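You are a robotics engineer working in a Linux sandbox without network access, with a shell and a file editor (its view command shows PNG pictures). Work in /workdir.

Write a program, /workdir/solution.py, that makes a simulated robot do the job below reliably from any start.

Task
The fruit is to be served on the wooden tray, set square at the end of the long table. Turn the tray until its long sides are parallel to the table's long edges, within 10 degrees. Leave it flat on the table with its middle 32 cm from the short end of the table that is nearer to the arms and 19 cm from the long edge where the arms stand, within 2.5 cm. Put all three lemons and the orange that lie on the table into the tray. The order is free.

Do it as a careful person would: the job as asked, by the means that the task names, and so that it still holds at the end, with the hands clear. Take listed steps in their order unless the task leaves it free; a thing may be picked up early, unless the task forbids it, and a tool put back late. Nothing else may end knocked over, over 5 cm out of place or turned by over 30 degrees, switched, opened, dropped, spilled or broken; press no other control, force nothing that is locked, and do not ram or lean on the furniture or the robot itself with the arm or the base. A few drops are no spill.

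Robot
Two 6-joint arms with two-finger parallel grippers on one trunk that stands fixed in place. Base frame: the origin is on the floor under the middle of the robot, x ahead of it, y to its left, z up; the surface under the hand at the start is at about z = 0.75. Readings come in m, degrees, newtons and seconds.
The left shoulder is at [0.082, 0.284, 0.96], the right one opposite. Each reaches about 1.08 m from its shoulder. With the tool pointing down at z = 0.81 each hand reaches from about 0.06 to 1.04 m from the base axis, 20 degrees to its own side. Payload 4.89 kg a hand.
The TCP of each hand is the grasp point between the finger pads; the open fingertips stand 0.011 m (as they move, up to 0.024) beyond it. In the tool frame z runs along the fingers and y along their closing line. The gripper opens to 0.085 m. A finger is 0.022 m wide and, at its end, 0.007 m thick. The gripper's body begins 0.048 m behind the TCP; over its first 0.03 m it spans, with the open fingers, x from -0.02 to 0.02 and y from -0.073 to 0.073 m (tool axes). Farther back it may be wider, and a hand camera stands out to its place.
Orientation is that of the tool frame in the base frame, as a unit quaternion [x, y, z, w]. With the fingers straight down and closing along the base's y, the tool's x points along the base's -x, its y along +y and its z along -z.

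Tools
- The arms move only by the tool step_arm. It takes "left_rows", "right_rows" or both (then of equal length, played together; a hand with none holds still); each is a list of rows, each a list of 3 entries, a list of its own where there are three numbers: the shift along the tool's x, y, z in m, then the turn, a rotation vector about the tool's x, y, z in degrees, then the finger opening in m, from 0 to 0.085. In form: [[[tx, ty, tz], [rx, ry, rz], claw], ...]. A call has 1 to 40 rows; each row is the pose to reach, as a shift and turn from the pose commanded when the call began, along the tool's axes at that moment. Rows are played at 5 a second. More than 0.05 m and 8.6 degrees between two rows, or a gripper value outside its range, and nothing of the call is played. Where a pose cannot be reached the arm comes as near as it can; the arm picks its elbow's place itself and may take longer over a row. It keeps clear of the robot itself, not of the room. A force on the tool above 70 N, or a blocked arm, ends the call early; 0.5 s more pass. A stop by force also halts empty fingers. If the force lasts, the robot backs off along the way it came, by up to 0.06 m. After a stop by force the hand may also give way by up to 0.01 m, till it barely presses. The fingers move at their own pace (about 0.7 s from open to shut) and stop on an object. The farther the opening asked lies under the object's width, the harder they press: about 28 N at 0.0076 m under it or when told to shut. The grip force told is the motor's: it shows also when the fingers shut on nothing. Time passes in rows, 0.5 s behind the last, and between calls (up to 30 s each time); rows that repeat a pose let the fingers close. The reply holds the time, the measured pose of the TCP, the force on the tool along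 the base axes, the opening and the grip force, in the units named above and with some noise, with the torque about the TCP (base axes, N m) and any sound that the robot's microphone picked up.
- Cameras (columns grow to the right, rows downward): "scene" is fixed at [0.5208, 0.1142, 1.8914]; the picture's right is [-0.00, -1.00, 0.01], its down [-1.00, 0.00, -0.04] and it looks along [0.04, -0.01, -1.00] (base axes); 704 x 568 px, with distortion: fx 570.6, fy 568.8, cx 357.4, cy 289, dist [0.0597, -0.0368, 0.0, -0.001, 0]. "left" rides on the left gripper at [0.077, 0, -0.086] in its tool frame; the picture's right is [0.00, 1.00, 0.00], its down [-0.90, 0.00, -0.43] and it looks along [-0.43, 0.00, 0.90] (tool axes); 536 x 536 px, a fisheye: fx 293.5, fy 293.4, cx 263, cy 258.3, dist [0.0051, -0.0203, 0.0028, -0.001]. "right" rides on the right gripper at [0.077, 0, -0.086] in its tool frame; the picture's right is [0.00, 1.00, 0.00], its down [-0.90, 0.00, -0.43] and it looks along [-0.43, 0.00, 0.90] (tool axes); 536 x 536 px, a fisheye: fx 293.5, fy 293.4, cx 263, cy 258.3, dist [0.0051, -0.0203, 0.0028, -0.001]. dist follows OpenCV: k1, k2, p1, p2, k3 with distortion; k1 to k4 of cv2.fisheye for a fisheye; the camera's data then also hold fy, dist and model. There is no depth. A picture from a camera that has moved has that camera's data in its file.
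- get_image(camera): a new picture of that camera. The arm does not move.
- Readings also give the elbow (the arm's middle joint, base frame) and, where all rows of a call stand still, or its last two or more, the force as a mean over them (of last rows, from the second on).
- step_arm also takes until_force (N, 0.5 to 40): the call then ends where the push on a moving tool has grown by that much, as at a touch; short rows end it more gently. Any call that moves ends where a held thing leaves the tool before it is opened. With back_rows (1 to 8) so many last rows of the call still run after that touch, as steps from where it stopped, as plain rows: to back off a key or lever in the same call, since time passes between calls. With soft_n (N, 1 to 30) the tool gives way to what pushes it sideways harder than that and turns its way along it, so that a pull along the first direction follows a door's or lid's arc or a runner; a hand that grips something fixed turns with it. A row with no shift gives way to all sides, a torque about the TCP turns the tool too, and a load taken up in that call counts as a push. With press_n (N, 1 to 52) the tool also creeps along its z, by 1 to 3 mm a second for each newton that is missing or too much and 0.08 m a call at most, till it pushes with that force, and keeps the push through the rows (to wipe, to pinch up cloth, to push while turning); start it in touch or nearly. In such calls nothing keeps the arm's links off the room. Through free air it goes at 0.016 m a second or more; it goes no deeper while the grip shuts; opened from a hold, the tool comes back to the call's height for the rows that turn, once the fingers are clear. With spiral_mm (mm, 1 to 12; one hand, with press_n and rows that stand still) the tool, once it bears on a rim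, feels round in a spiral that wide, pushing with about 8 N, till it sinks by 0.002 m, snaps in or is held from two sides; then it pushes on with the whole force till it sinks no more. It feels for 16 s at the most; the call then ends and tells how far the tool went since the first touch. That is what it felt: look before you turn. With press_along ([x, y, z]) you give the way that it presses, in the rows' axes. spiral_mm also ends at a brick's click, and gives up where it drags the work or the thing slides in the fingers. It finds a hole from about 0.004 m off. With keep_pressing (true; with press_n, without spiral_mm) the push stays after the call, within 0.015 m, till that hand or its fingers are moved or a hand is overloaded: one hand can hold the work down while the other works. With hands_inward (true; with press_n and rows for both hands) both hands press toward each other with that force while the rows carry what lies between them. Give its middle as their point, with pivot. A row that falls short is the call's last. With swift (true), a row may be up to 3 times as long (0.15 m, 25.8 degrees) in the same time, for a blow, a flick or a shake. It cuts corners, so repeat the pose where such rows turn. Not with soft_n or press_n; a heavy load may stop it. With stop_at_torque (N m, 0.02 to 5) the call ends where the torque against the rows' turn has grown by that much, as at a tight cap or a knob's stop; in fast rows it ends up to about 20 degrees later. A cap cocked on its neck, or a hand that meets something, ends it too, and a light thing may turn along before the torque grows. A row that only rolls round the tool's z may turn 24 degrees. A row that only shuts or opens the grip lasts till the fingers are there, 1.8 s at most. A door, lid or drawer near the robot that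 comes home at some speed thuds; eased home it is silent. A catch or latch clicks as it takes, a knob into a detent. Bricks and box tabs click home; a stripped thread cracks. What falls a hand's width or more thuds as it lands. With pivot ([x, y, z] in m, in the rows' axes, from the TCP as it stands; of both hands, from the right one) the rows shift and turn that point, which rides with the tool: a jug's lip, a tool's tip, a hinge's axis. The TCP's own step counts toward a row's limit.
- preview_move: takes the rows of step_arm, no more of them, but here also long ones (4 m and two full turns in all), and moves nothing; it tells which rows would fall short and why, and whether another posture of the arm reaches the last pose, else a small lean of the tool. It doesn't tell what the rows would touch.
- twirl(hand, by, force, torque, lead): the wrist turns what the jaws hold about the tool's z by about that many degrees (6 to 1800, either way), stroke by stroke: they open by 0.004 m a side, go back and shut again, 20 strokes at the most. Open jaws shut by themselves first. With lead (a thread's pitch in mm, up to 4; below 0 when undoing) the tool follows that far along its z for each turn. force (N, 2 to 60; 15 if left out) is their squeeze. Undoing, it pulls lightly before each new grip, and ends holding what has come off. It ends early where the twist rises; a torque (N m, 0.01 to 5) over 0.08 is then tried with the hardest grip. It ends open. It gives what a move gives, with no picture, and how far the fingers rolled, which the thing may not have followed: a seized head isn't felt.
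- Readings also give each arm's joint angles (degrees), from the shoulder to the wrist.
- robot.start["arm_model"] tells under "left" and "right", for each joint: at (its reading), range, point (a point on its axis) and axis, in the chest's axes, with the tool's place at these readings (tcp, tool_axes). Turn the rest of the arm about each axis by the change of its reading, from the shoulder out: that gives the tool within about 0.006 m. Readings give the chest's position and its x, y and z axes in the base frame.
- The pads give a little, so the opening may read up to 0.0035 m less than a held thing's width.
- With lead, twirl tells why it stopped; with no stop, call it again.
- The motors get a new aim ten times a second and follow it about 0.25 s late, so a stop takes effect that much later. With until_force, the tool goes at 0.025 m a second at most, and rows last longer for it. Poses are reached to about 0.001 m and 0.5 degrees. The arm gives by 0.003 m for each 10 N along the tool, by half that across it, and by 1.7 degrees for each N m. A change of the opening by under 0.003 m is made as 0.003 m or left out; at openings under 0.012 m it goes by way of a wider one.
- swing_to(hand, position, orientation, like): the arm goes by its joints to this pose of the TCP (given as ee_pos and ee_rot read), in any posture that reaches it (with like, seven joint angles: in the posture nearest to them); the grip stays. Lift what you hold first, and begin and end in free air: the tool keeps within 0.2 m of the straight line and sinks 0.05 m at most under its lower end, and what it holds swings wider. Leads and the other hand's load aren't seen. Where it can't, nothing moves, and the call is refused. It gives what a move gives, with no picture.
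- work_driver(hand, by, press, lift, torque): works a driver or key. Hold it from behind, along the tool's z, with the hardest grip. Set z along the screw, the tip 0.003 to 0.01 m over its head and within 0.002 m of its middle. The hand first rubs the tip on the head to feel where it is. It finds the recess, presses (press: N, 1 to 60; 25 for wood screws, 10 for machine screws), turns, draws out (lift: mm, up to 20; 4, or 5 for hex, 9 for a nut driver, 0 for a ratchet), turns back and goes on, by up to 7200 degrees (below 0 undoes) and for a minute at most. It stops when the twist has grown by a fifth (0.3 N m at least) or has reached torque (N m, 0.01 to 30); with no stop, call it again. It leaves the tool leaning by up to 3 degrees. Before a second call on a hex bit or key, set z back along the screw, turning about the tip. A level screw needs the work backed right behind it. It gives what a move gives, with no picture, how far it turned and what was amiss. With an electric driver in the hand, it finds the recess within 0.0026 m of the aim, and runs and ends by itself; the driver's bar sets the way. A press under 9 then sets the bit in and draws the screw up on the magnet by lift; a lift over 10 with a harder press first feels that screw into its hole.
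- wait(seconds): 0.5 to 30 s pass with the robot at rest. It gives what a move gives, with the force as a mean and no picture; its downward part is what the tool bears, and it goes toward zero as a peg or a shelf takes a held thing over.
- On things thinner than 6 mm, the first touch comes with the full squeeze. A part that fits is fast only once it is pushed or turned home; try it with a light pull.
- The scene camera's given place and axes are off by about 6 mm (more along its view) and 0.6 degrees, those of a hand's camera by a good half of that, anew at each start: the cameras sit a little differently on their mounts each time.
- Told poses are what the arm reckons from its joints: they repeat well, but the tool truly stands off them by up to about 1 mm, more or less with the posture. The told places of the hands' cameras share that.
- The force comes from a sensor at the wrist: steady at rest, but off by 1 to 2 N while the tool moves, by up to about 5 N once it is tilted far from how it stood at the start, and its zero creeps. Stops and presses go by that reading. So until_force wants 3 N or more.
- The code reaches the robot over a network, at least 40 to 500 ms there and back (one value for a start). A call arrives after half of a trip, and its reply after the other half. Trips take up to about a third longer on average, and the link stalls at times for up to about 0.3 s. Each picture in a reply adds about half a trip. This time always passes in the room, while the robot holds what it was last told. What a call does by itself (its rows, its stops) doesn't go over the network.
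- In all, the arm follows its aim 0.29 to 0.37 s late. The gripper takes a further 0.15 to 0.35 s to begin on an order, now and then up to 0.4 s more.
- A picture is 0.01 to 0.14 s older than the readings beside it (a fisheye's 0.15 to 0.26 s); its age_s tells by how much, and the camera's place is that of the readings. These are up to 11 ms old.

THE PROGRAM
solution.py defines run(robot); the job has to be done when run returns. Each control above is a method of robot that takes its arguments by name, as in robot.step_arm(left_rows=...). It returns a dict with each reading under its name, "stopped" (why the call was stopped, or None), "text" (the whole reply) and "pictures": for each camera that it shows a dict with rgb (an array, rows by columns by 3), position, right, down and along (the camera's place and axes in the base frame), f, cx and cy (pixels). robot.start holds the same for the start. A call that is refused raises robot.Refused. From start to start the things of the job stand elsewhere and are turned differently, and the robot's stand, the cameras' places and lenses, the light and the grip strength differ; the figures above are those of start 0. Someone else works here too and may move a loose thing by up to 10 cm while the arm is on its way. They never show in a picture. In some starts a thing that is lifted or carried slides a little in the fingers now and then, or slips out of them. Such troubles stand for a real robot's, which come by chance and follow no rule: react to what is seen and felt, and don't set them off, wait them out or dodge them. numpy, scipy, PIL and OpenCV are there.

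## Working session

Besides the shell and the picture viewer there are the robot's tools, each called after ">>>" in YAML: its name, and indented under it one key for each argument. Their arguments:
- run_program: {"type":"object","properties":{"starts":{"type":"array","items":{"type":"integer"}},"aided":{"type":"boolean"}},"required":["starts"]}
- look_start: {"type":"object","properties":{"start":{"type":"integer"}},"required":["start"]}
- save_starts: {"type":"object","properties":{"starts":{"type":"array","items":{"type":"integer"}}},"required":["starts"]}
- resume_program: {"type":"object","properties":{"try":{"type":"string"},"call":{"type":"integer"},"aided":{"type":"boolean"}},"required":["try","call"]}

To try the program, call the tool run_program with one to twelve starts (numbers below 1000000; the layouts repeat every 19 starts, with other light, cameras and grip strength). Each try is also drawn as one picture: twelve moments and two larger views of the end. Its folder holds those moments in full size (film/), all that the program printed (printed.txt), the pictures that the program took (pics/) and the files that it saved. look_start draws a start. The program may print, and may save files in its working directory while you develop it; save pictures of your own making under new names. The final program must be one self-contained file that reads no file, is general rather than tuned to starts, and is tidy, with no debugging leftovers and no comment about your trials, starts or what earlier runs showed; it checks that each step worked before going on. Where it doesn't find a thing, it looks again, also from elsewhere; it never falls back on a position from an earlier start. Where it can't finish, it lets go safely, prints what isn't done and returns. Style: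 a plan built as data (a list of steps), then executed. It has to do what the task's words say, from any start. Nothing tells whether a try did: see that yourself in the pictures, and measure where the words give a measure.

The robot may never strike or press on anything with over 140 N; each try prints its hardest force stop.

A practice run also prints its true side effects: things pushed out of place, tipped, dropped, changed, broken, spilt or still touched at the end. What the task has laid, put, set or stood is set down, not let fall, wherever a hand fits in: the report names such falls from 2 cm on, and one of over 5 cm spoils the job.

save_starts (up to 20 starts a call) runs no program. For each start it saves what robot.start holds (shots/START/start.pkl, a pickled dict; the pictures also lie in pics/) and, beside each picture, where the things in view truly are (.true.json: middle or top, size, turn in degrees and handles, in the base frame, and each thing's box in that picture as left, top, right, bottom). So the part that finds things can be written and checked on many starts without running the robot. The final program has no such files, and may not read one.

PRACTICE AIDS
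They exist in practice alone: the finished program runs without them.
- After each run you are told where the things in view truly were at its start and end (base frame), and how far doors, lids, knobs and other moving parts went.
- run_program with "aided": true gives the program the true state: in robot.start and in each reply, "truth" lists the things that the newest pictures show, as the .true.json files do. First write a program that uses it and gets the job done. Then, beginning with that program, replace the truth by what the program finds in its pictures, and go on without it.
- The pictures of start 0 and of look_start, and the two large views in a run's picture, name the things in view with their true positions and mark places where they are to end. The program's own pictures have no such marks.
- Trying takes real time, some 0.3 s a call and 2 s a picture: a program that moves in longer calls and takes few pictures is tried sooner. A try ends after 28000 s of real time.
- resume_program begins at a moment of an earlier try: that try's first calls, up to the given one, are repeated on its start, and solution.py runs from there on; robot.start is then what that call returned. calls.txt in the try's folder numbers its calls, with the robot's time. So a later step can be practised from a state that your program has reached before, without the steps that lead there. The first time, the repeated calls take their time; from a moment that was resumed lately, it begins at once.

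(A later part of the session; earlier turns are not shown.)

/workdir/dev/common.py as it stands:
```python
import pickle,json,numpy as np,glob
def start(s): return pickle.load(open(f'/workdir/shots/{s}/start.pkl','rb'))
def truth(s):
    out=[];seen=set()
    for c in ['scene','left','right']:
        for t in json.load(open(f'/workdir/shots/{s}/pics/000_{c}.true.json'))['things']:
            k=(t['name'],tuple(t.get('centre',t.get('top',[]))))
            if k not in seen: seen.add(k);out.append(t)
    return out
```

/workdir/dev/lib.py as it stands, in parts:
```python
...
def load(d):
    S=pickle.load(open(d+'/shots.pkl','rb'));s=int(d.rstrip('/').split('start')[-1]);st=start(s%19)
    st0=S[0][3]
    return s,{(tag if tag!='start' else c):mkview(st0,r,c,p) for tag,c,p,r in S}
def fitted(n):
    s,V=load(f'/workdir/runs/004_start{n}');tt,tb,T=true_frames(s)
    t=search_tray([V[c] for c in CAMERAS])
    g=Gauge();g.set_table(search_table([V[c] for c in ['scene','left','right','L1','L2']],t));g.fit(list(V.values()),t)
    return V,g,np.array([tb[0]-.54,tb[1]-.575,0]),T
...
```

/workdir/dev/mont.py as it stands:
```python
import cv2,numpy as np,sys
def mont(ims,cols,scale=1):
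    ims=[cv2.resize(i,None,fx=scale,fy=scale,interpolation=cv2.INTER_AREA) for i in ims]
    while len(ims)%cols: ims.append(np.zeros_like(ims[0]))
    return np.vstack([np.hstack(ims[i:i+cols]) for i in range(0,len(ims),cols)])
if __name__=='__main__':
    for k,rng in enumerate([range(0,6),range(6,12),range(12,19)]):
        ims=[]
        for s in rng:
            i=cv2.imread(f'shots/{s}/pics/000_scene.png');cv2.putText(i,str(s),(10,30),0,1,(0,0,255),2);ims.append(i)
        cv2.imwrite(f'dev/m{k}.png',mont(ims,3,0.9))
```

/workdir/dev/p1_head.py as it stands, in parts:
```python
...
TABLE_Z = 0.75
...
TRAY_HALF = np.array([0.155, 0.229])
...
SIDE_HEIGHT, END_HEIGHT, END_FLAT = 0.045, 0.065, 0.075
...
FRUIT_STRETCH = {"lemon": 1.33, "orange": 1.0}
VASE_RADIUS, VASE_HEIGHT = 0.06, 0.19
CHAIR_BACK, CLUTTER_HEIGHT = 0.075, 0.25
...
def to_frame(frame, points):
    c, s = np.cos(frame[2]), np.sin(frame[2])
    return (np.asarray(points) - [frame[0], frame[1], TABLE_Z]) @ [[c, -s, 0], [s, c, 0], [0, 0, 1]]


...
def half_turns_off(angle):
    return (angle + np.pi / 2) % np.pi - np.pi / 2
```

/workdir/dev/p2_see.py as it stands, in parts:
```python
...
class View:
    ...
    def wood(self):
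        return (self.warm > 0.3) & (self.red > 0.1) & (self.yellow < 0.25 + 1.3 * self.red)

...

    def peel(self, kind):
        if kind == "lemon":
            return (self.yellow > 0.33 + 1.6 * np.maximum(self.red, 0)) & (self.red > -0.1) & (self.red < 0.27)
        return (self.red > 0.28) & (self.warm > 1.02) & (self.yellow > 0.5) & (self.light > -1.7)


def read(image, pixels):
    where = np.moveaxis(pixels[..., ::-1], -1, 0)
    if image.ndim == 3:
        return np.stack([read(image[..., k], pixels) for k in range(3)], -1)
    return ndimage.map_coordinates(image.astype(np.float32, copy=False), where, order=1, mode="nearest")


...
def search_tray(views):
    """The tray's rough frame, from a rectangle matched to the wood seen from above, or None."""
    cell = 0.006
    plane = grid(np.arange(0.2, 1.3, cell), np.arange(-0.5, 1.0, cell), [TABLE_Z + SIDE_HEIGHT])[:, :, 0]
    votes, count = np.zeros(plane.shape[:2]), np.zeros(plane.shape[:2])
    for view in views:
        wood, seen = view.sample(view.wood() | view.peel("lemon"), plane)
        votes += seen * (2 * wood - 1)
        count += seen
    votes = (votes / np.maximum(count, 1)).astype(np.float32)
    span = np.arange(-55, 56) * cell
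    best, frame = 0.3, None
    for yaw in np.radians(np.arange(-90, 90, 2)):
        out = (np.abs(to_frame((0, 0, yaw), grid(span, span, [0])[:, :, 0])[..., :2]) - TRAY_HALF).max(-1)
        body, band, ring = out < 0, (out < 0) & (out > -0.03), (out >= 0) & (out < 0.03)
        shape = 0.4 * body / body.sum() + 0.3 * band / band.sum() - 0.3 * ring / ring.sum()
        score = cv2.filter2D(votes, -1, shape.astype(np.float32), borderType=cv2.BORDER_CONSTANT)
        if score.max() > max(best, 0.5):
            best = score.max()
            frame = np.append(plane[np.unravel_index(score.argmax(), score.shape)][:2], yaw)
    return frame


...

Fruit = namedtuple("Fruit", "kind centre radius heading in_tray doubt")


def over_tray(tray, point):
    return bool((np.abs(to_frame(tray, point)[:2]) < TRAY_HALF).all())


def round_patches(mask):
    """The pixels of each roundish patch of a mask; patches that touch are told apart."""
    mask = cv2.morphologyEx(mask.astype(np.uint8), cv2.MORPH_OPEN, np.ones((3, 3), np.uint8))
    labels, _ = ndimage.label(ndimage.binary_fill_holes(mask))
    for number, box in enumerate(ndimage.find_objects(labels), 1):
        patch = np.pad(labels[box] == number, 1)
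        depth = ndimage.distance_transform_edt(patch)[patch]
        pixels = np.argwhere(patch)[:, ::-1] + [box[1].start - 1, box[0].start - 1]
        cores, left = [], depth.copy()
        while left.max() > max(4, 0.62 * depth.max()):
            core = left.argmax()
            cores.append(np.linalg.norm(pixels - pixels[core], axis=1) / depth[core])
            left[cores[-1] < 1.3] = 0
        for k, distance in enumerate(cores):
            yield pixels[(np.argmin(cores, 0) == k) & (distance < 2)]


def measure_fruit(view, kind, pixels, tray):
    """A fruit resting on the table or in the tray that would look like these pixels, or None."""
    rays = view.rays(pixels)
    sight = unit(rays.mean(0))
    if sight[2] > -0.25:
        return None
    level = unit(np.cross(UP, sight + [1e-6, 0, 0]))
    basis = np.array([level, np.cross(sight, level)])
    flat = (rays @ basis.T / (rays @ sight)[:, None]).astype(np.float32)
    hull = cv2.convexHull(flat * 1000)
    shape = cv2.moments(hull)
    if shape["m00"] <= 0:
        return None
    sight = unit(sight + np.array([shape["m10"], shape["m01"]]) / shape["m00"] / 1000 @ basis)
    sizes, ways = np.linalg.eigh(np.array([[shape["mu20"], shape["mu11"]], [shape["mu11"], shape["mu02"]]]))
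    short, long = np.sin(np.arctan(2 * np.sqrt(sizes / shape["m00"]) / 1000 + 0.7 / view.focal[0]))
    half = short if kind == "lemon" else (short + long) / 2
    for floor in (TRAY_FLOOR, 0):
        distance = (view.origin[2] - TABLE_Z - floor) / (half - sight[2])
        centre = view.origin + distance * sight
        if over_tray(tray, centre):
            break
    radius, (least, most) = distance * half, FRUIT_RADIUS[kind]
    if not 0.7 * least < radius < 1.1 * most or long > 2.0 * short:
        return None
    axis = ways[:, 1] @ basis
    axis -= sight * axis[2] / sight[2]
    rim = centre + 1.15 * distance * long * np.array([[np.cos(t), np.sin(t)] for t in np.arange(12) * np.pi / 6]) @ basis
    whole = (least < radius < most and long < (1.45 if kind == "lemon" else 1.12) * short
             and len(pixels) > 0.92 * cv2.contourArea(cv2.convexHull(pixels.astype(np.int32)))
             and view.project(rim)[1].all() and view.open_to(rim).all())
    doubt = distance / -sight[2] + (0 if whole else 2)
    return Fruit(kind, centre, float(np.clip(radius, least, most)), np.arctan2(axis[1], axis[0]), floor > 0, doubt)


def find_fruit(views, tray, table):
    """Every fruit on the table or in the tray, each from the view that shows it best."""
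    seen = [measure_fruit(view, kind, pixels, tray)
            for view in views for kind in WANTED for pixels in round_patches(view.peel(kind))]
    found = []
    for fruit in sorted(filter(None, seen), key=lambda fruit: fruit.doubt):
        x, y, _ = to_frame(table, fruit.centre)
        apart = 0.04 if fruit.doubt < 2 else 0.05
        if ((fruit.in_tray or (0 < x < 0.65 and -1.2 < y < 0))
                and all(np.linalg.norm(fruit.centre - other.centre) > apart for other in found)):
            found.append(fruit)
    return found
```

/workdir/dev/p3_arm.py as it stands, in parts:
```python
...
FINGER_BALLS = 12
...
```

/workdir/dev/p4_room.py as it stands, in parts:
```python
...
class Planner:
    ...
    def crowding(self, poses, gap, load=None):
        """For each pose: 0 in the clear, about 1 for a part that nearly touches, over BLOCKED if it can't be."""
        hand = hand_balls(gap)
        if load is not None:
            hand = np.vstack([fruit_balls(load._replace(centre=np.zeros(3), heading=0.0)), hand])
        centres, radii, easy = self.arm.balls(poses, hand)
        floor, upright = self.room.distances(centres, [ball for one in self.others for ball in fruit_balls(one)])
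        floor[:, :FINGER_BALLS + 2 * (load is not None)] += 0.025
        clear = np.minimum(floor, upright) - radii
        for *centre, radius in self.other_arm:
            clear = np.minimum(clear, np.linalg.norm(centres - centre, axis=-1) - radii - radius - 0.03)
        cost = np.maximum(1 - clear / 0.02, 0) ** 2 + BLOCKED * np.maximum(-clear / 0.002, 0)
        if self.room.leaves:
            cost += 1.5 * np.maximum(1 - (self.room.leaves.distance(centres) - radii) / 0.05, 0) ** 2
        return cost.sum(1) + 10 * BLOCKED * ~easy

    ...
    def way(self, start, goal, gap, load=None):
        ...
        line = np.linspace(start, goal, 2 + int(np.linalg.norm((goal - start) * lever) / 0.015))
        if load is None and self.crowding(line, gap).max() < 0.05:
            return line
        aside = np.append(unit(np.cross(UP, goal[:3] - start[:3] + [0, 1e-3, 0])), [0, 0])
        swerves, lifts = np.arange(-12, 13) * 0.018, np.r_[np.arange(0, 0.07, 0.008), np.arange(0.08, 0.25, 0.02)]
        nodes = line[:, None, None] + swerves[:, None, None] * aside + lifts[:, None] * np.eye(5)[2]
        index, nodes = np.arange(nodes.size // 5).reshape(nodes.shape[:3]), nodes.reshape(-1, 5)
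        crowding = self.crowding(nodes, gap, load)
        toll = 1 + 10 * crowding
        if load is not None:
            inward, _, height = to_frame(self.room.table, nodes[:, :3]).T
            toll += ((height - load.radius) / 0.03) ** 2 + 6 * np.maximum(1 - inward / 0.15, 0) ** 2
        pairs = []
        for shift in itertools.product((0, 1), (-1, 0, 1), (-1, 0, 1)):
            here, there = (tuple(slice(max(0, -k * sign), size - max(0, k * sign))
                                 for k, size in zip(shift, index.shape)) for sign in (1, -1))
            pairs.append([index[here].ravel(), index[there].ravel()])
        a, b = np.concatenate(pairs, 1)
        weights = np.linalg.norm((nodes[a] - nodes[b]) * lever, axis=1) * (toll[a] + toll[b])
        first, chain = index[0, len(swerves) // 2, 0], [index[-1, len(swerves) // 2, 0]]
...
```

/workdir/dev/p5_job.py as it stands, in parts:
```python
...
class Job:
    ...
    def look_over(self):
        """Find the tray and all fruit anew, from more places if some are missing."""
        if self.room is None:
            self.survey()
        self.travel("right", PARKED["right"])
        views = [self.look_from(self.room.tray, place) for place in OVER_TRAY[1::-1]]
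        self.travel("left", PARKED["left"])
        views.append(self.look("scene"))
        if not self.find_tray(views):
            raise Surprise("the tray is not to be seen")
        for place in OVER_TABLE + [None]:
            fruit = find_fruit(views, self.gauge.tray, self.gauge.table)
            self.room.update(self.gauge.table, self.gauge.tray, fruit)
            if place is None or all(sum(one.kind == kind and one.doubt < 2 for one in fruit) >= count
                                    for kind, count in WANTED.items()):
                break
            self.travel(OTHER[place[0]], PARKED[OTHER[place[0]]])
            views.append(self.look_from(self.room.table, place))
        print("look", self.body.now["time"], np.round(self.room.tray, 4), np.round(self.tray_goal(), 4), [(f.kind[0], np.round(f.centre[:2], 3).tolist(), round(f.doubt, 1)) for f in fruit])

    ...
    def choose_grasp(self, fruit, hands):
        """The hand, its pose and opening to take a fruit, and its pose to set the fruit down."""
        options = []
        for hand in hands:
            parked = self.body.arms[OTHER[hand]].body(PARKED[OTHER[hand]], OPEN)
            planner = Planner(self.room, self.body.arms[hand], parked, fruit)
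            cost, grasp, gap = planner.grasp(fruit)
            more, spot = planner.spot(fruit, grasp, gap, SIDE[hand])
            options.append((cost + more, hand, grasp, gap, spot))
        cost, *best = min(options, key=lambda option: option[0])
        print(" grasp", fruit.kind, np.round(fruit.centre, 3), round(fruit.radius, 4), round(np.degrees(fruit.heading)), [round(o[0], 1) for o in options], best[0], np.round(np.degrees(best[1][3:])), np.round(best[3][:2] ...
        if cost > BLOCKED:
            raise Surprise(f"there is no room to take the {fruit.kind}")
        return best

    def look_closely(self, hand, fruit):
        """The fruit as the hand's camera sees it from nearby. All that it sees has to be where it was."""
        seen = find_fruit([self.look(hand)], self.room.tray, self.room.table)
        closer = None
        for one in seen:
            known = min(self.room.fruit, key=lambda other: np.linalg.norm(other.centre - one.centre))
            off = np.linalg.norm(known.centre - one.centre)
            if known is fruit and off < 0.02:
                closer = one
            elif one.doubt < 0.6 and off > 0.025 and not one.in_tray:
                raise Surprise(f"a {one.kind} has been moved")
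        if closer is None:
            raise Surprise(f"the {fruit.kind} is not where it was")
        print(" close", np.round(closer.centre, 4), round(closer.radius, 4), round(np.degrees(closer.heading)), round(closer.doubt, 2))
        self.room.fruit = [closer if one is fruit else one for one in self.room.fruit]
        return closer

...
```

View /workdir/dev/a.png

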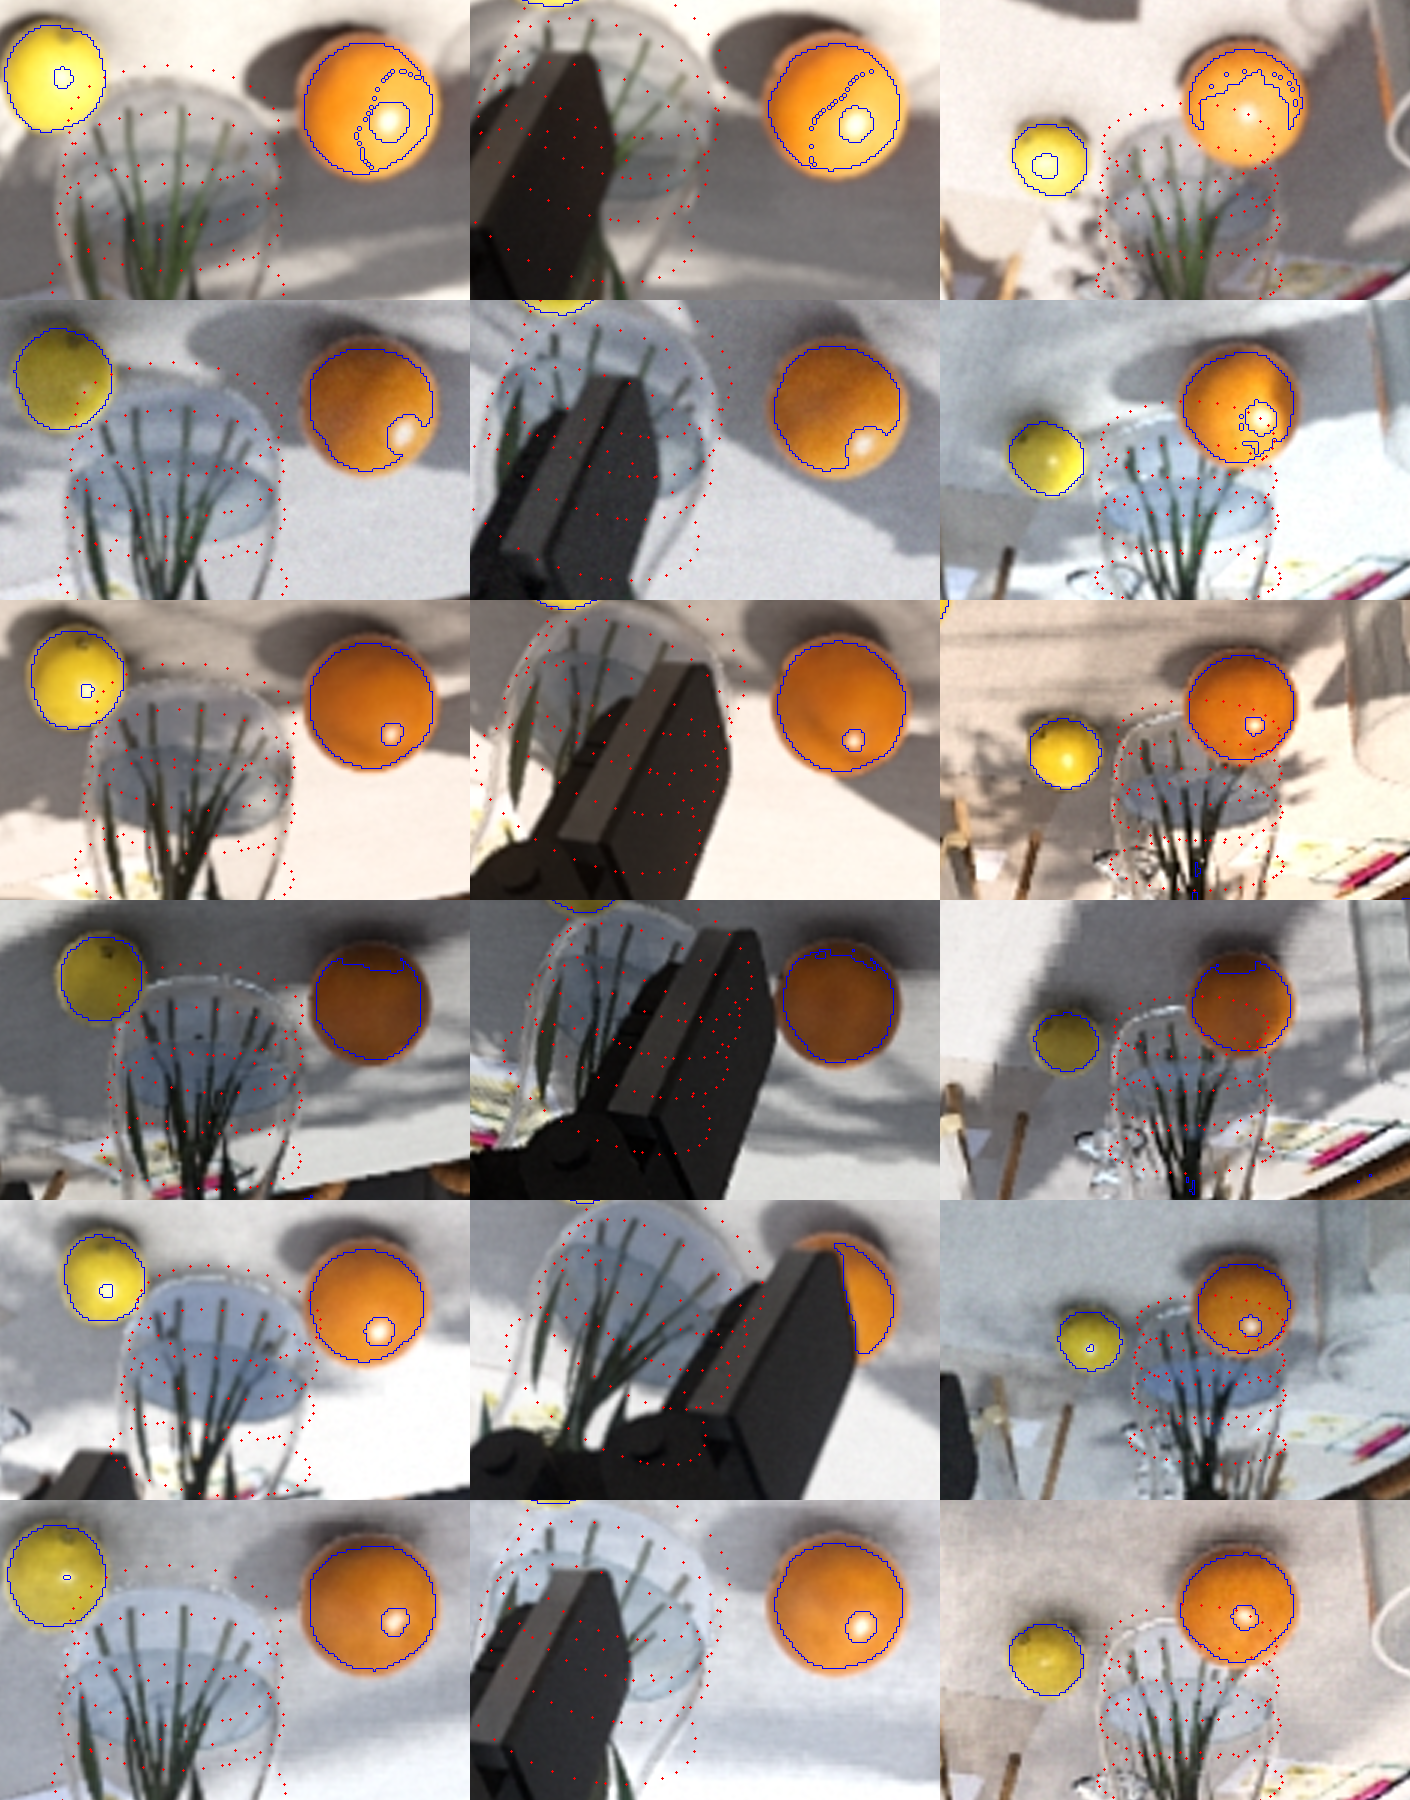

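```bash
cd /workdir/dev; python - <<'E'
s=open('p2_see.py').read()
a=s.index('    def peel(self, kind)');b=s.index('def read(image')
s=s[:a]+'''    def peel(self):
        """Lemon and orange, which are more strongly coloured than any wood."""
        least = np.minimum(0.33 + 1.6 * np.maximum(self.red, 0), np.maximum(1.02 - self.red, 0.5))
        return (self.yellow > least) & (self.red > -0.1) & (self.light > -1.9)


'''+s[b:]
s=s.replace('view.wood() | view.peel("lemon")','view.wood() | view.peel()')
s=s.replace('''def over_tray(tray, point):
    return bool((np.abs(to_frame(tray, point)[:2]) < TRAY_HALF).all())
''','''def over_tray(tray, points, margin=0.0):
    return (np.abs(to_frame(tray, points)[..., :2]) < TRAY_HALF + margin).all(-1)


def on_table(table, points):
    x, y, _ = np.moveaxis(to_frame(table, points), -1, 0)
    return (x > 0) & (x < 0.65) & (y < 0) & (y > -1.2)


def peel_mask(view, tray, table):
    """The fruit in a view. Against the bare cloth, paler peel next to the sure peel counts too."""
    mask = ndimage.binary_opening(view.peel(), np.ones((3, 3)))
    rows, columns = np.nonzero((view.warm > 0.55) & ~mask & ndimage.maximum_filter(mask, 15))
    if len(rows):
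        rays = view.rays(np.column_stack([columns, rows]))
        depths = view.origin[2] - TABLE_Z - np.linspace(0, END_HEIGHT, 4)
        behind = view.origin + depths[:, None, None] * rays / np.maximum(-rays[:, 2:], 1e-3)
        mask[rows, columns] = on_table(table, behind[0]) & ~over_tray(tray, behind, 0.005).any(0)
    return mask
''')
s=s.replace('''    mask = cv2.morphologyEx(mask.astype(np.uint8), cv2.MORPH_OPEN, np.ones((3, 3), np.uint8))
''','')
s=s.replace('''def measure_fruit(view, kind, pixels, tray):
    """A fruit resting on the table or in the tray that would look like these pixels, or None."""
''','''def measure_fruit(view, pixels, tray):
    """A fruit resting on the table or in the tray that would look like these pixels, or None."""
    kind = "orange" if np.percentile(view.red[pixels[:, 1], pixels[:, 0]], 70) > 0.3 else "lemon"
''')
s=s.replace(" / 1000 + 0.7 / view.focal[0]))"," / 1000 + 0.2 / view.focal[0]))")
s=s.replace('''    seen = [measure_fruit(view, kind, pixels, tray)
            for view in views for kind in WANTED for pixels in round_patches(view.peel(kind))]
''','''    seen = [measure_fruit(view, pixels, tray) for view in views for pixels in round_patches(peel_mask(view, tray, table))]
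''')
s=s.replace('''        x, y, _ = to_frame(table, fruit.centre)
        apart''','''        apart''').replace("(0 < x < 0.65 and -1.2 < y < 0)","on_table(table, fruit.centre)")
open('p2_see.py','w').write(s)
E
sed -i 's/VASE_RADIUS, VASE_HEIGHT = 0.06, 0.19/VASE_RADIUS, VASE_HEIGHT = 0.056, 0.19/' p1_head.py
cat > t15.py <<'E'
from lib import *
import collections
np.set_printoptions(precision=1,suppress=True,linewidth=200)
G=collections.defaultdict(list)
for n in range(19,31):
    V,g,off,T=fitted(n);T=[t for t in T if t['name'] in WANTED]
    for k,v in V.items():
        for px in round_patches(peel_mask(v,g.tray,g.table)):
            f=measure_fruit(v,px,g.tray)
            if f is None or not(f.in_tray or on_table(g.table,f.centre)):continue
            t=min(T,key=lambda t:np.linalg.norm(f.centre-t['centre']));e=(f.centre-t['centre'])*1000
            red=np.percentile(v.red[px[:,1],px[:,0]],70)
            if np.linalg.norm(e)>20 or t['name']!=f.kind:print('BAD',n,k,f.kind,np.round(f.centre-off,3).tolist(),round(f.doubt,1),f.in_tray,e,round(red,2));continue
            G[k,f.kind,f.doubt<2].append([*e[:2],(f.radius-t['size'][1]/2)*1000,np.degrees(half_turns_off(f.heading-np.radians(t['yaw'])))*(f.kind=='lemon'),red*10])
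for k in sorted(G):a=np.array(G[k]);print(k,len(a),a.mean(0),a.std(0),'red',a[:,4].min().round(1),a[:,4].max().round(1))
E
python t15.py
```

```text
BAD 19 left orange [0.904, -0.115, 0.771] 3.5 False [  6.8 -26.2 -13.3] 0.35
BAD 19 L1 orange [0.892, -0.109, 0.772] 3.1 False [ -5.2 -20.  -12.3] 0.34
BAD 20 L2 orange [0.895, -0.108, 0.775] 3.4 False [ -1.6 -19.   -8.8] 0.49
BAD 21 L3 orange [0.735, 0.122, 0.782] 2.5 True [ 33.  145.2   6.4] 0.45
BAD 22 L3 orange [0.616, 0.147, 0.771] 2.5 False [-77.1 195.8  -5.4] 0.5
BAD 24 left orange [0.897, -0.107, 0.774] 3.3 False [  0.3 -17.9 -10.5] 0.53
('L1', 'lemon', np.False_) 4 [  1.   -2.3  -1.9 -23.9   0.9] [ 3.6  2.1  1.8 28.5  0.3] red 0.6 1.3
('L1', 'lemon', np.True_) 2 [-0.1 -1.1 -1.3 -6.1  0.6] [1.4 3.  0.3 3.1 0.4] red 0.3 1.0
('L1', 'orange', np.False_) 1 [ 4.3 -5.6 -1.3  0.   5.8] [0. 0. 0. 0. 0.] red 5.8 5.8
('L1', 'orange', np.True_) 10 [ 3.4 -4.1 -1.4  0.   4.9] [1.  1.3 0.4 0.  0.4] red 4.2 5.4
('L2', 'lemon', np.False_) 1 [ -9.6 -10.5  -7.  -23.2   0.8] [0. 0. 0. 0. 0.] red 0.8 0.8
('L2', 'lemon', np.True_) 15 [ 0.2 -6.5 -1.8 -6.2  0.8] [ 2.8  3.2  1.  26.   0.3] red 0.4 1.3
('L2', 'orange', np.False_) 2 [ 3.5 -5.4 -2.5  0.   4.6] [0.7 2.5 2.  0.  0.1] red 4.5 4.7
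('L2', 'orange', np.True_) 6 [ 4.6 -7.6 -1.5  0.   5. ] [1.6 1.  0.8 0.  0.1] red 4.8 5.2
('L3', 'lemon', np.False_) 1 [ -1.9 -11.4  -2.1   1.7   1.4] [0. 0. 0. 0. 0.] red 1.4 1.4
('L3', 'lemon', np.True_) 35 [-1.5 -5.  -1.5  7.4  1.2] [ 2.2  2.6  0.7 14.4  0.4] red 0.2 1.7
('L3', 'orange', np.True_) 11 [ 2.6 -5.8 -1.1  0.   5.4] [0.9 1.2 0.3 0.  0.3] red 4.8 5.8
('R1', 'lemon', np.False_) 1 [-2.   1.  -0.5 -4.3  1. ] [0. 0. 0. 0. 0.] red 1.0 1.0
('R1', 'lemon', np.True_) 35 [ 0.2  0.3 -0.6 -2.2  1.1] [2.2 2.4 0.6 6.2 0.4] red -0.3 1.5
('R1', 'orange', np.False_) 2 [ 5.1 -0.7 -2.9  0.   5.5] [0.4 2.  1.3 0.  0.3] red 5.3 5.8
('R1', 'orange', np.True_) 9 [ 3.7 -1.4 -0.8  0.   5.3] [1.4 1.4 0.4 0.  0.6] red 3.9 5.9
('R2', 'lemon', np.False_) 3 [  1.5  -1.6  -1.1 -11.9   1.2] [ 1.9  0.3  1.4 14.2  0.1] red 1.1 1.3
('R2', 'lemon', np.True_) 33 [-0.3 -0.2 -0.9 -3.1  1.3] [2.2 2.7 0.5 9.  0.2] red 0.8 1.7
('R2', 'orange', np.True_) 12 [ 3.6 -2.3 -0.9  0.   5.5] [1.1 1.5 0.5 0.  0.4] red 4.3 6.0
('R3', 'lemon', np.True_) 36 [ 1.2  1.6 -0.7 -5.1  1.4] [1.9 2.1 0.6 3.5 0.1] red 1.0 1.7
('R3', 'orange', np.True_) 12 [ 4.3  0.4 -0.9  0.   5.7] [1.6 1.3 0.5 0.  0.2] red 5.2 6.0
('S', 'lemon', np.False_) 2 [ -8.1  -0.8  -4.  -16.3   1.2] [1.  0.9 0.  6.8 0.1] red 1.1 1.3
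('S', 'lemon', np.True_) 34 [ 0.5  0.9 -0.6 -0.7  1.2] [2.  3.4 0.4 4.3 0.2] red 0.6 1.5
('S', 'orange', np.False_) 3 [-0.2 -1.1 -3.6  0.   5.3] [7.1 2.4 1.5 0.  0.3] red 5.0 5.7
('S', 'orange', np.True_) 9 [ 1.4  0.3 -0.8  0.   5.3] [1.5 1.9 0.4 0.  0.4] red 4.4 5.8
('left', 'lemon', np.False_) 6 [ 2.5 -2.9 -2.4  3.6  0.7] [ 2.5  2.   1.1 14.3  0.2] red 0.4 1.0
('left', 'lemon', np.True_) 14 [ 3.2 -2.7 -1.8 -2.3  1. ] [2.2 2.6 0.6 8.1 0.2] red 0.6 1.2
('left', 'orange', np.False_) 4 [ 6.1 -3.6 -1.2  0.   5. ] [0.8 1.1 1.1 0.  0.1] red 4.9 5.1
('left', 'orange', np.True_) 3 [ 3.7 -4.2 -1.3  0.   5. ] [0.6 0.9 0.1 0.  0.3] red 4.6 5.4
('right', 'lemon', np.False_) 2 [ 5.4 -5.4 -3.2 28.2  1. ] [ 1.5  2.9  1.8 34.1  0.2] red 0.9 1.2
('right', 'lemon', np.True_) 34 [ 1.   0.8 -0.6 -4.6  1.1] [2.  1.8 0.5 5.5 0.3] red 0.4 1.4
('right', 'orange', np.False_) 1 [ 4.  -2.7 -1.   0.   4.7] [0. 0. 0. 0. 0.] red 4.7 4.7
('right', 'orange', np.True_) 11 [ 4.2 -0.9 -1.   0.   5.4] [1.8 1.2 0.5 0.  0.3] red 5.0 5.9
('scene', 'lemon', np.False_) 6 [-2.3 -1.7 -2.7  2.9  1.2] [ 4.6  7.   2.5 22.2  0.1] red 1.1 1.3
('scene', 'lemon', np.True_) 30 [ 0.4  0.8 -0.7 -0.6  1.3] [2.  3.4 0.5 4.4 0.3] red 0.6 2.2
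('scene', 'orange', np.False_) 3 [ 0.2 -1.4 -3.6  0.   5.3] [6.6 2.5 1.5 0.  0.3] red 5.0 5.7
('scene', 'orange', np.True_) 9 [ 1.4  0.3 -0.7  0.   5.3] [1.5 1.9 0.5 0.  0.3] red 4.7 5.7
```

```bash
cd /workdir/dev; python - <<'E'
s=open('p2_see.py').read()
s=s.replace("0.2 / view.focal[0]","0.7 / view.focal[0]")
s=s.replace('Fruit = namedtuple("Fruit", "kind centre radius heading in_tray doubt")','Fruit = namedtuple("Fruit", "kind centre radius heading in_tray whole distance")')
s=s.replace('''    doubt = distance / -sight[2] + (0 if whole else 2)
    return Fruit(kind, centre, float(np.clip(radius, least, most)), np.arctan2(axis[1], axis[0]), floor > 0, doubt)
''','''    return Fruit(kind, centre, float(np.clip(radius, least, most)), np.arctan2(axis[1], axis[0]),
                 floor > 0, bool(whole), distance / -sight[2])
''')
a=s.index('def find_fruit')
s=s[:a]+'''def find_fruit(views, tray, table):
    """Every fruit on the table or in the tray, each from the view that shows it best.
    One that is partly hidden counts only while some of its kind are missing."""
    seen = [measure_fruit(view, pixels, tray) for view in views for pixels in round_patches(peel_mask(view, tray, table))]
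    found = []
    for fruit in sorted(filter(None, seen), key=lambda fruit: (not fruit.whole, fruit.distance)):
        new = all(np.linalg.norm(fruit.centre - other.centre) > (0.04 if fruit.whole else 0.05) for other in found)
        missing = sum(other.kind == fruit.kind for other in found) < WANTED[fruit.kind]
        if new and (fruit.whole or missing) and (fruit.in_tray or on_table(table, fruit.centre)):
            found.append(fruit)
    return found


'''
open('p2_see.py','w').write(s)
s=open('p5_job.py').read()
s=s.replace("one.kind == kind and one.doubt < 2","one.kind == kind and one.whole").replace("round(f.doubt, 1))","int(f.whole))").replace("one.doubt < 0.6 and","one.whole and one.distance < 0.6 and").replace("round(closer.doubt, 2)","closer.whole")
s=s.replace("[round(o[0], 1) for o in options]","np.round([o[0] for o in options], 1)")
open('p5_job.py','w').write(s)
s=open('p4_room.py').read()
s=s.replace('''        clear = np.minimum(floor, upright) - radii
''','''        clear = np.minimum(floor, upright) - radii
        margins = np.where(np.arange(len(radii)) < FINGER_BALLS + 2 * (load is not None), 0.014, 0.02)
''').replace("1 - clear / 0.02, 0","1 - clear / margins, 0").replace("((height - load.radius) / 0.03) ** 2","((height - load.radius) / 0.02) ** 2").replace("toll = 1 + 10 * crowding","toll = 1 + 25 * crowding")
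open('p4_room.py','w').write(s)
E
sed -i 's/for n in range(19,31):/for n in (19,20,21,24,26,27,29,30):/' t13.py; python t13.py 2>&1 | grep -v '^ \[' | cut -c1-150
```

```text
19 [[ 0.907 -0.212]
 grasp lemon [ 0.653 -0.037  0.776] 0.0258 -8 [0.1 0.1] left [-5.  0.] [0.66 0.35] [0. 0.]
    plant clear 0.098 post 0.208 way (36, np.float64(0.08)) 0.5s
 grasp lemon [ 0.621 -0.232  0.778] 0.0278 89 [0.7 0.6] right [-90.   0.] [0.66 0.2 ] [-60.   0.]
    plant clear 0.111 post 0.159 way (40, np.float64(0.078)) 0.5s
 grasp lemon [ 0.814 -0.216  0.775] 0.0251 -39 [1.4 2.5] left [-25.  35.] [0.78 0.29] [ 0. 35.]
    plant clear 0.048 post 0.011 way (40, np.float64(0.072)) 0.5s
 grasp orange [ 0.901 -0.092  0.784] 0.0345 -4 [1.5 2.1] left [-45.  35.] [0.77 0.14] [-60.  35.]
    plant clear 0.052 post 0.026 way (23, np.float64(0.07)) 0.4s
20 [[ 0.909 -0.212]
 grasp lemon [ 0.632 -0.123  0.775] 0.0254 -150 [0.3 0.3] left [20.  0.] [0.71 0.3 ] [20.  0.]
    plant clear 0.166 post 0.245 way (35, np.float64(0.067)) 0.5s
 grasp lemon [ 0.673 -0.282  0.778] 0.028 -91 [0.7 0.6] right [-90.   0.] [0.71 0.15] [-60.   0.]
    plant clear 0.109 post 0.159 way (40, np.float64(0.078)) 0.5s
 grasp lemon [ 0.865 -0.266  0.775] 0.0248 -32 [501.8   2.1] right [-35.  40.] [0.83 0.18] [-20.  40.]
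    plant clear 0.049 post 0.004 way (34, np.float64(0.072)) 0.5s
 grasp orange [ 0.951 -0.142  0.784] 0.0342 -3 [501.3   3.2] right [-20.  40.] [0.83 0.27] [60. 40.]
    plant clear 0.036 post 0.014 way (37, np.float64(0.067)) 0.5s
21 [[ 0.914 -0.211]
 grasp lemon [ 0.647 -0.187  0.778] 0.0282 -171 [0.1 0.1] left [10.  0.] [0.71 0.25] [0. 0.]
    plant clear 0.15 post 0.239 way (36, np.float64(0.067)) 0.5s
 grasp lemon [ 0.754 -0.127  0.776] 0.0258 -105 [0.5 0.4] right [75.  0.] [0.71 0.1 ] [60.  0.]
    plant clear 0.051 post 0.149 way (25, np.float64(0.075)) 0.3s
 grasp lemon [ 0.867 -0.314  0.776] 0.026 -44 [1001.6    2.1] right [-40.  40.] [0.83 0.13] [-20.  40.]
    plant clear 0.042 post 0.004 way (34, np.float64(0.071)) 0.5s
 grasp orange [ 0.951 -0.19   0.785] 0.0348 -38 [1001.7    2.6] right [-40.  40.] [0.83 0.28] [40. 40.]
    plant clear 0.033 post 0.026 way (41, np.float64(0.067)) 0.5s
24 [[ 0.907 -0.207]
 grasp lemon [ 0.671 -0.117  0.778] 0.0281 -142 [0.1 0.1] left [35.  0.] [0.71 0.3 ] [40.  0.]
    plant clear 0.129 post 0.197 way (38, np.float64(0.075)) 0.5s
 grasp lemon [ 0.769 -0.149  0.776] 0.0255 -73 [0.6 0.5] right [-70.  10.] [0.71 0.15] [-60.  10.]
    plant clear 0.053 post 0.118 way (30, np.float64(0.078)) 0.4s
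 grasp lemon [ 0.864 -0.262  0.775] 0.0254 -51 [502.5  25.1] right [-40.  40.] [0.83 0.18] [-20.  40.]
    plant clear 0.045 post -0.001 way (34, np.float64(0.072)) 0.5s
 grasp orange [ 0.95  -0.138  0.784] 0.0342 9 [501.4   3.4] right [-25.  40.] [0.83 0.27] [60. 40.]
    plant clear 0.044 post 0.013 way (40, np.float64(0.067)) 0.5s
26 [[ 0.907 -0.211]
 grasp lemon [ 0.581 -0.042  0.775] 0.0253 -78 [0.4 0.4] left [-75.   0.] [0.61 0.35] [-60.   0.]
    plant clear 0.119 post 0.204 way (38, np.float64(0.08)) 0.5s
 grasp lemon [ 0.57  -0.233  0.778] 0.0278 -93 [0.7 0.6] right [80.  0.] [0.67 0.23] [60.  0.]
    plant clear 0.111 post 0.161 way (41, np.float64(0.078)) 0.5s
 grasp lemon [ 0.764 -0.216  0.775] 0.0249 -62 [3.2 4.2] left [-35.  35.] [0.73 0.38] [-20.  35.]
    plant clear 0.039 post 0.004 way (45, np.float64(0.071)) 0.6s
 grasp orange [ 0.85  -0.092  0.784] 0.0343 39 [2.1 2.3] left [-50.  30.] [0.72 0.14] [-20.  30.]
    plant clear 0.044 post 0.029 way (23, np.float64(0.069)) 0.4s
27 [[ 0.91  -0.21 ]
 grasp lemon [ 0.62  -0.136  0.775] 0.0249 13 [0.1 0.1] left [15.  0.] [0.61 0.3 ] [20.  0.]
    plant clear 0.078 post 0.162 way (39, np.float64(0.076)) 0.5s
 grasp lemon [ 0.57  -0.281  0.778] 0.0279 87 [0.6 0.6] right [80.  0.] [0.67 0.18] [60.  0.]
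    plant clear 0.112 post 0.164 way (41, np.float64(0.078)) 0.5s
 grasp lemon [ 0.762 -0.264  0.775] 0.0249 -58 [2.3 3. ] left [-40.  35.] [0.73 0.3 ] [-40.  35.]
    plant clear 0.035 post 0.005 way (41, np.float64(0.072)) 0.5s
 grasp orange [ 0.847 -0.139  0.784] 0.0338 -150 [2.2 2. ] right [-25.  40.] [0.72 0.09] [-20.  40.]
    plant clear 0.046 post 0.018 way (22, np.float64(0.069)) 0.4s
29 [[ 0.91  -0.208]
 grasp lemon [ 0.574 -0.169  0.778] 0.0282 -92 [10.5 10.5] left [20.  0.] [0.66 0.25] [20.  0.]
    plant clear 0.175 post 0.253 way (36, np.float64(0.067)) 0.5s
 grasp lemon [ 0.692 -0.167  0.775] 0.0254 -49 [0.3 0.2] right [-45.   0.] [0.72 0.13] [-40.   0.]
    plant clear 0.06 post 0.16 way (29, np.float64(0.076)) 0.4s
 grasp lemon [ 0.814 -0.312  0.775] 0.0254 -37 [501.6   3. ] right [-40.  40.] [0.77 0.04] [-20.  40.]
    plant clear 0.045 post 0.003 way (28, np.float64(0.073)) 0.4s
 grasp orange [ 0.899 -0.188  0.785] 0.0346 4 [1.5 2.5] left [-40.  40.] [0.78 0.25] [-40.  40.]
    plant clear 0.065 post 0.024 way (35, np.float64(0.067)) 0.5s
30 [[ 0.908 -0.209]
 grasp lemon [ 0.756 -0.123  0.775] 0.0251 -76 [0.5 0.5] left [-75.  10.] [0.71 0.25] [-60.  10.]
    plant clear 0.089 post 0.125 way (37, np.float64(0.076)) 0.4s
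 grasp lemon [ 0.669 -0.331  0.778] 0.028 89 [0.9 0.6] right [-90.   0.] [0.77 0.13] [-60.   0.]
    plant clear 0.113 post 0.161 way (42, np.float64(0.078)) 0.5s
 grasp lemon [ 0.863 -0.315  0.775] 0.0246 -52 [1002.3    3. ] right [-35.  40.] [0.82 0.04] [-20.  40.]
    plant clear 0.05 post 0.004 way (28, np.float64(0.074)) 0.4s
 grasp orange [ 0.949 -0.191  0.784] 0.0338 -2 [751.4   2.3] right [-35.  40.] [0.83 0.28] [40. 40.]
    plant clear 0.042 post 0.018 way (40, np.float64(0.067)) 0.6s
```

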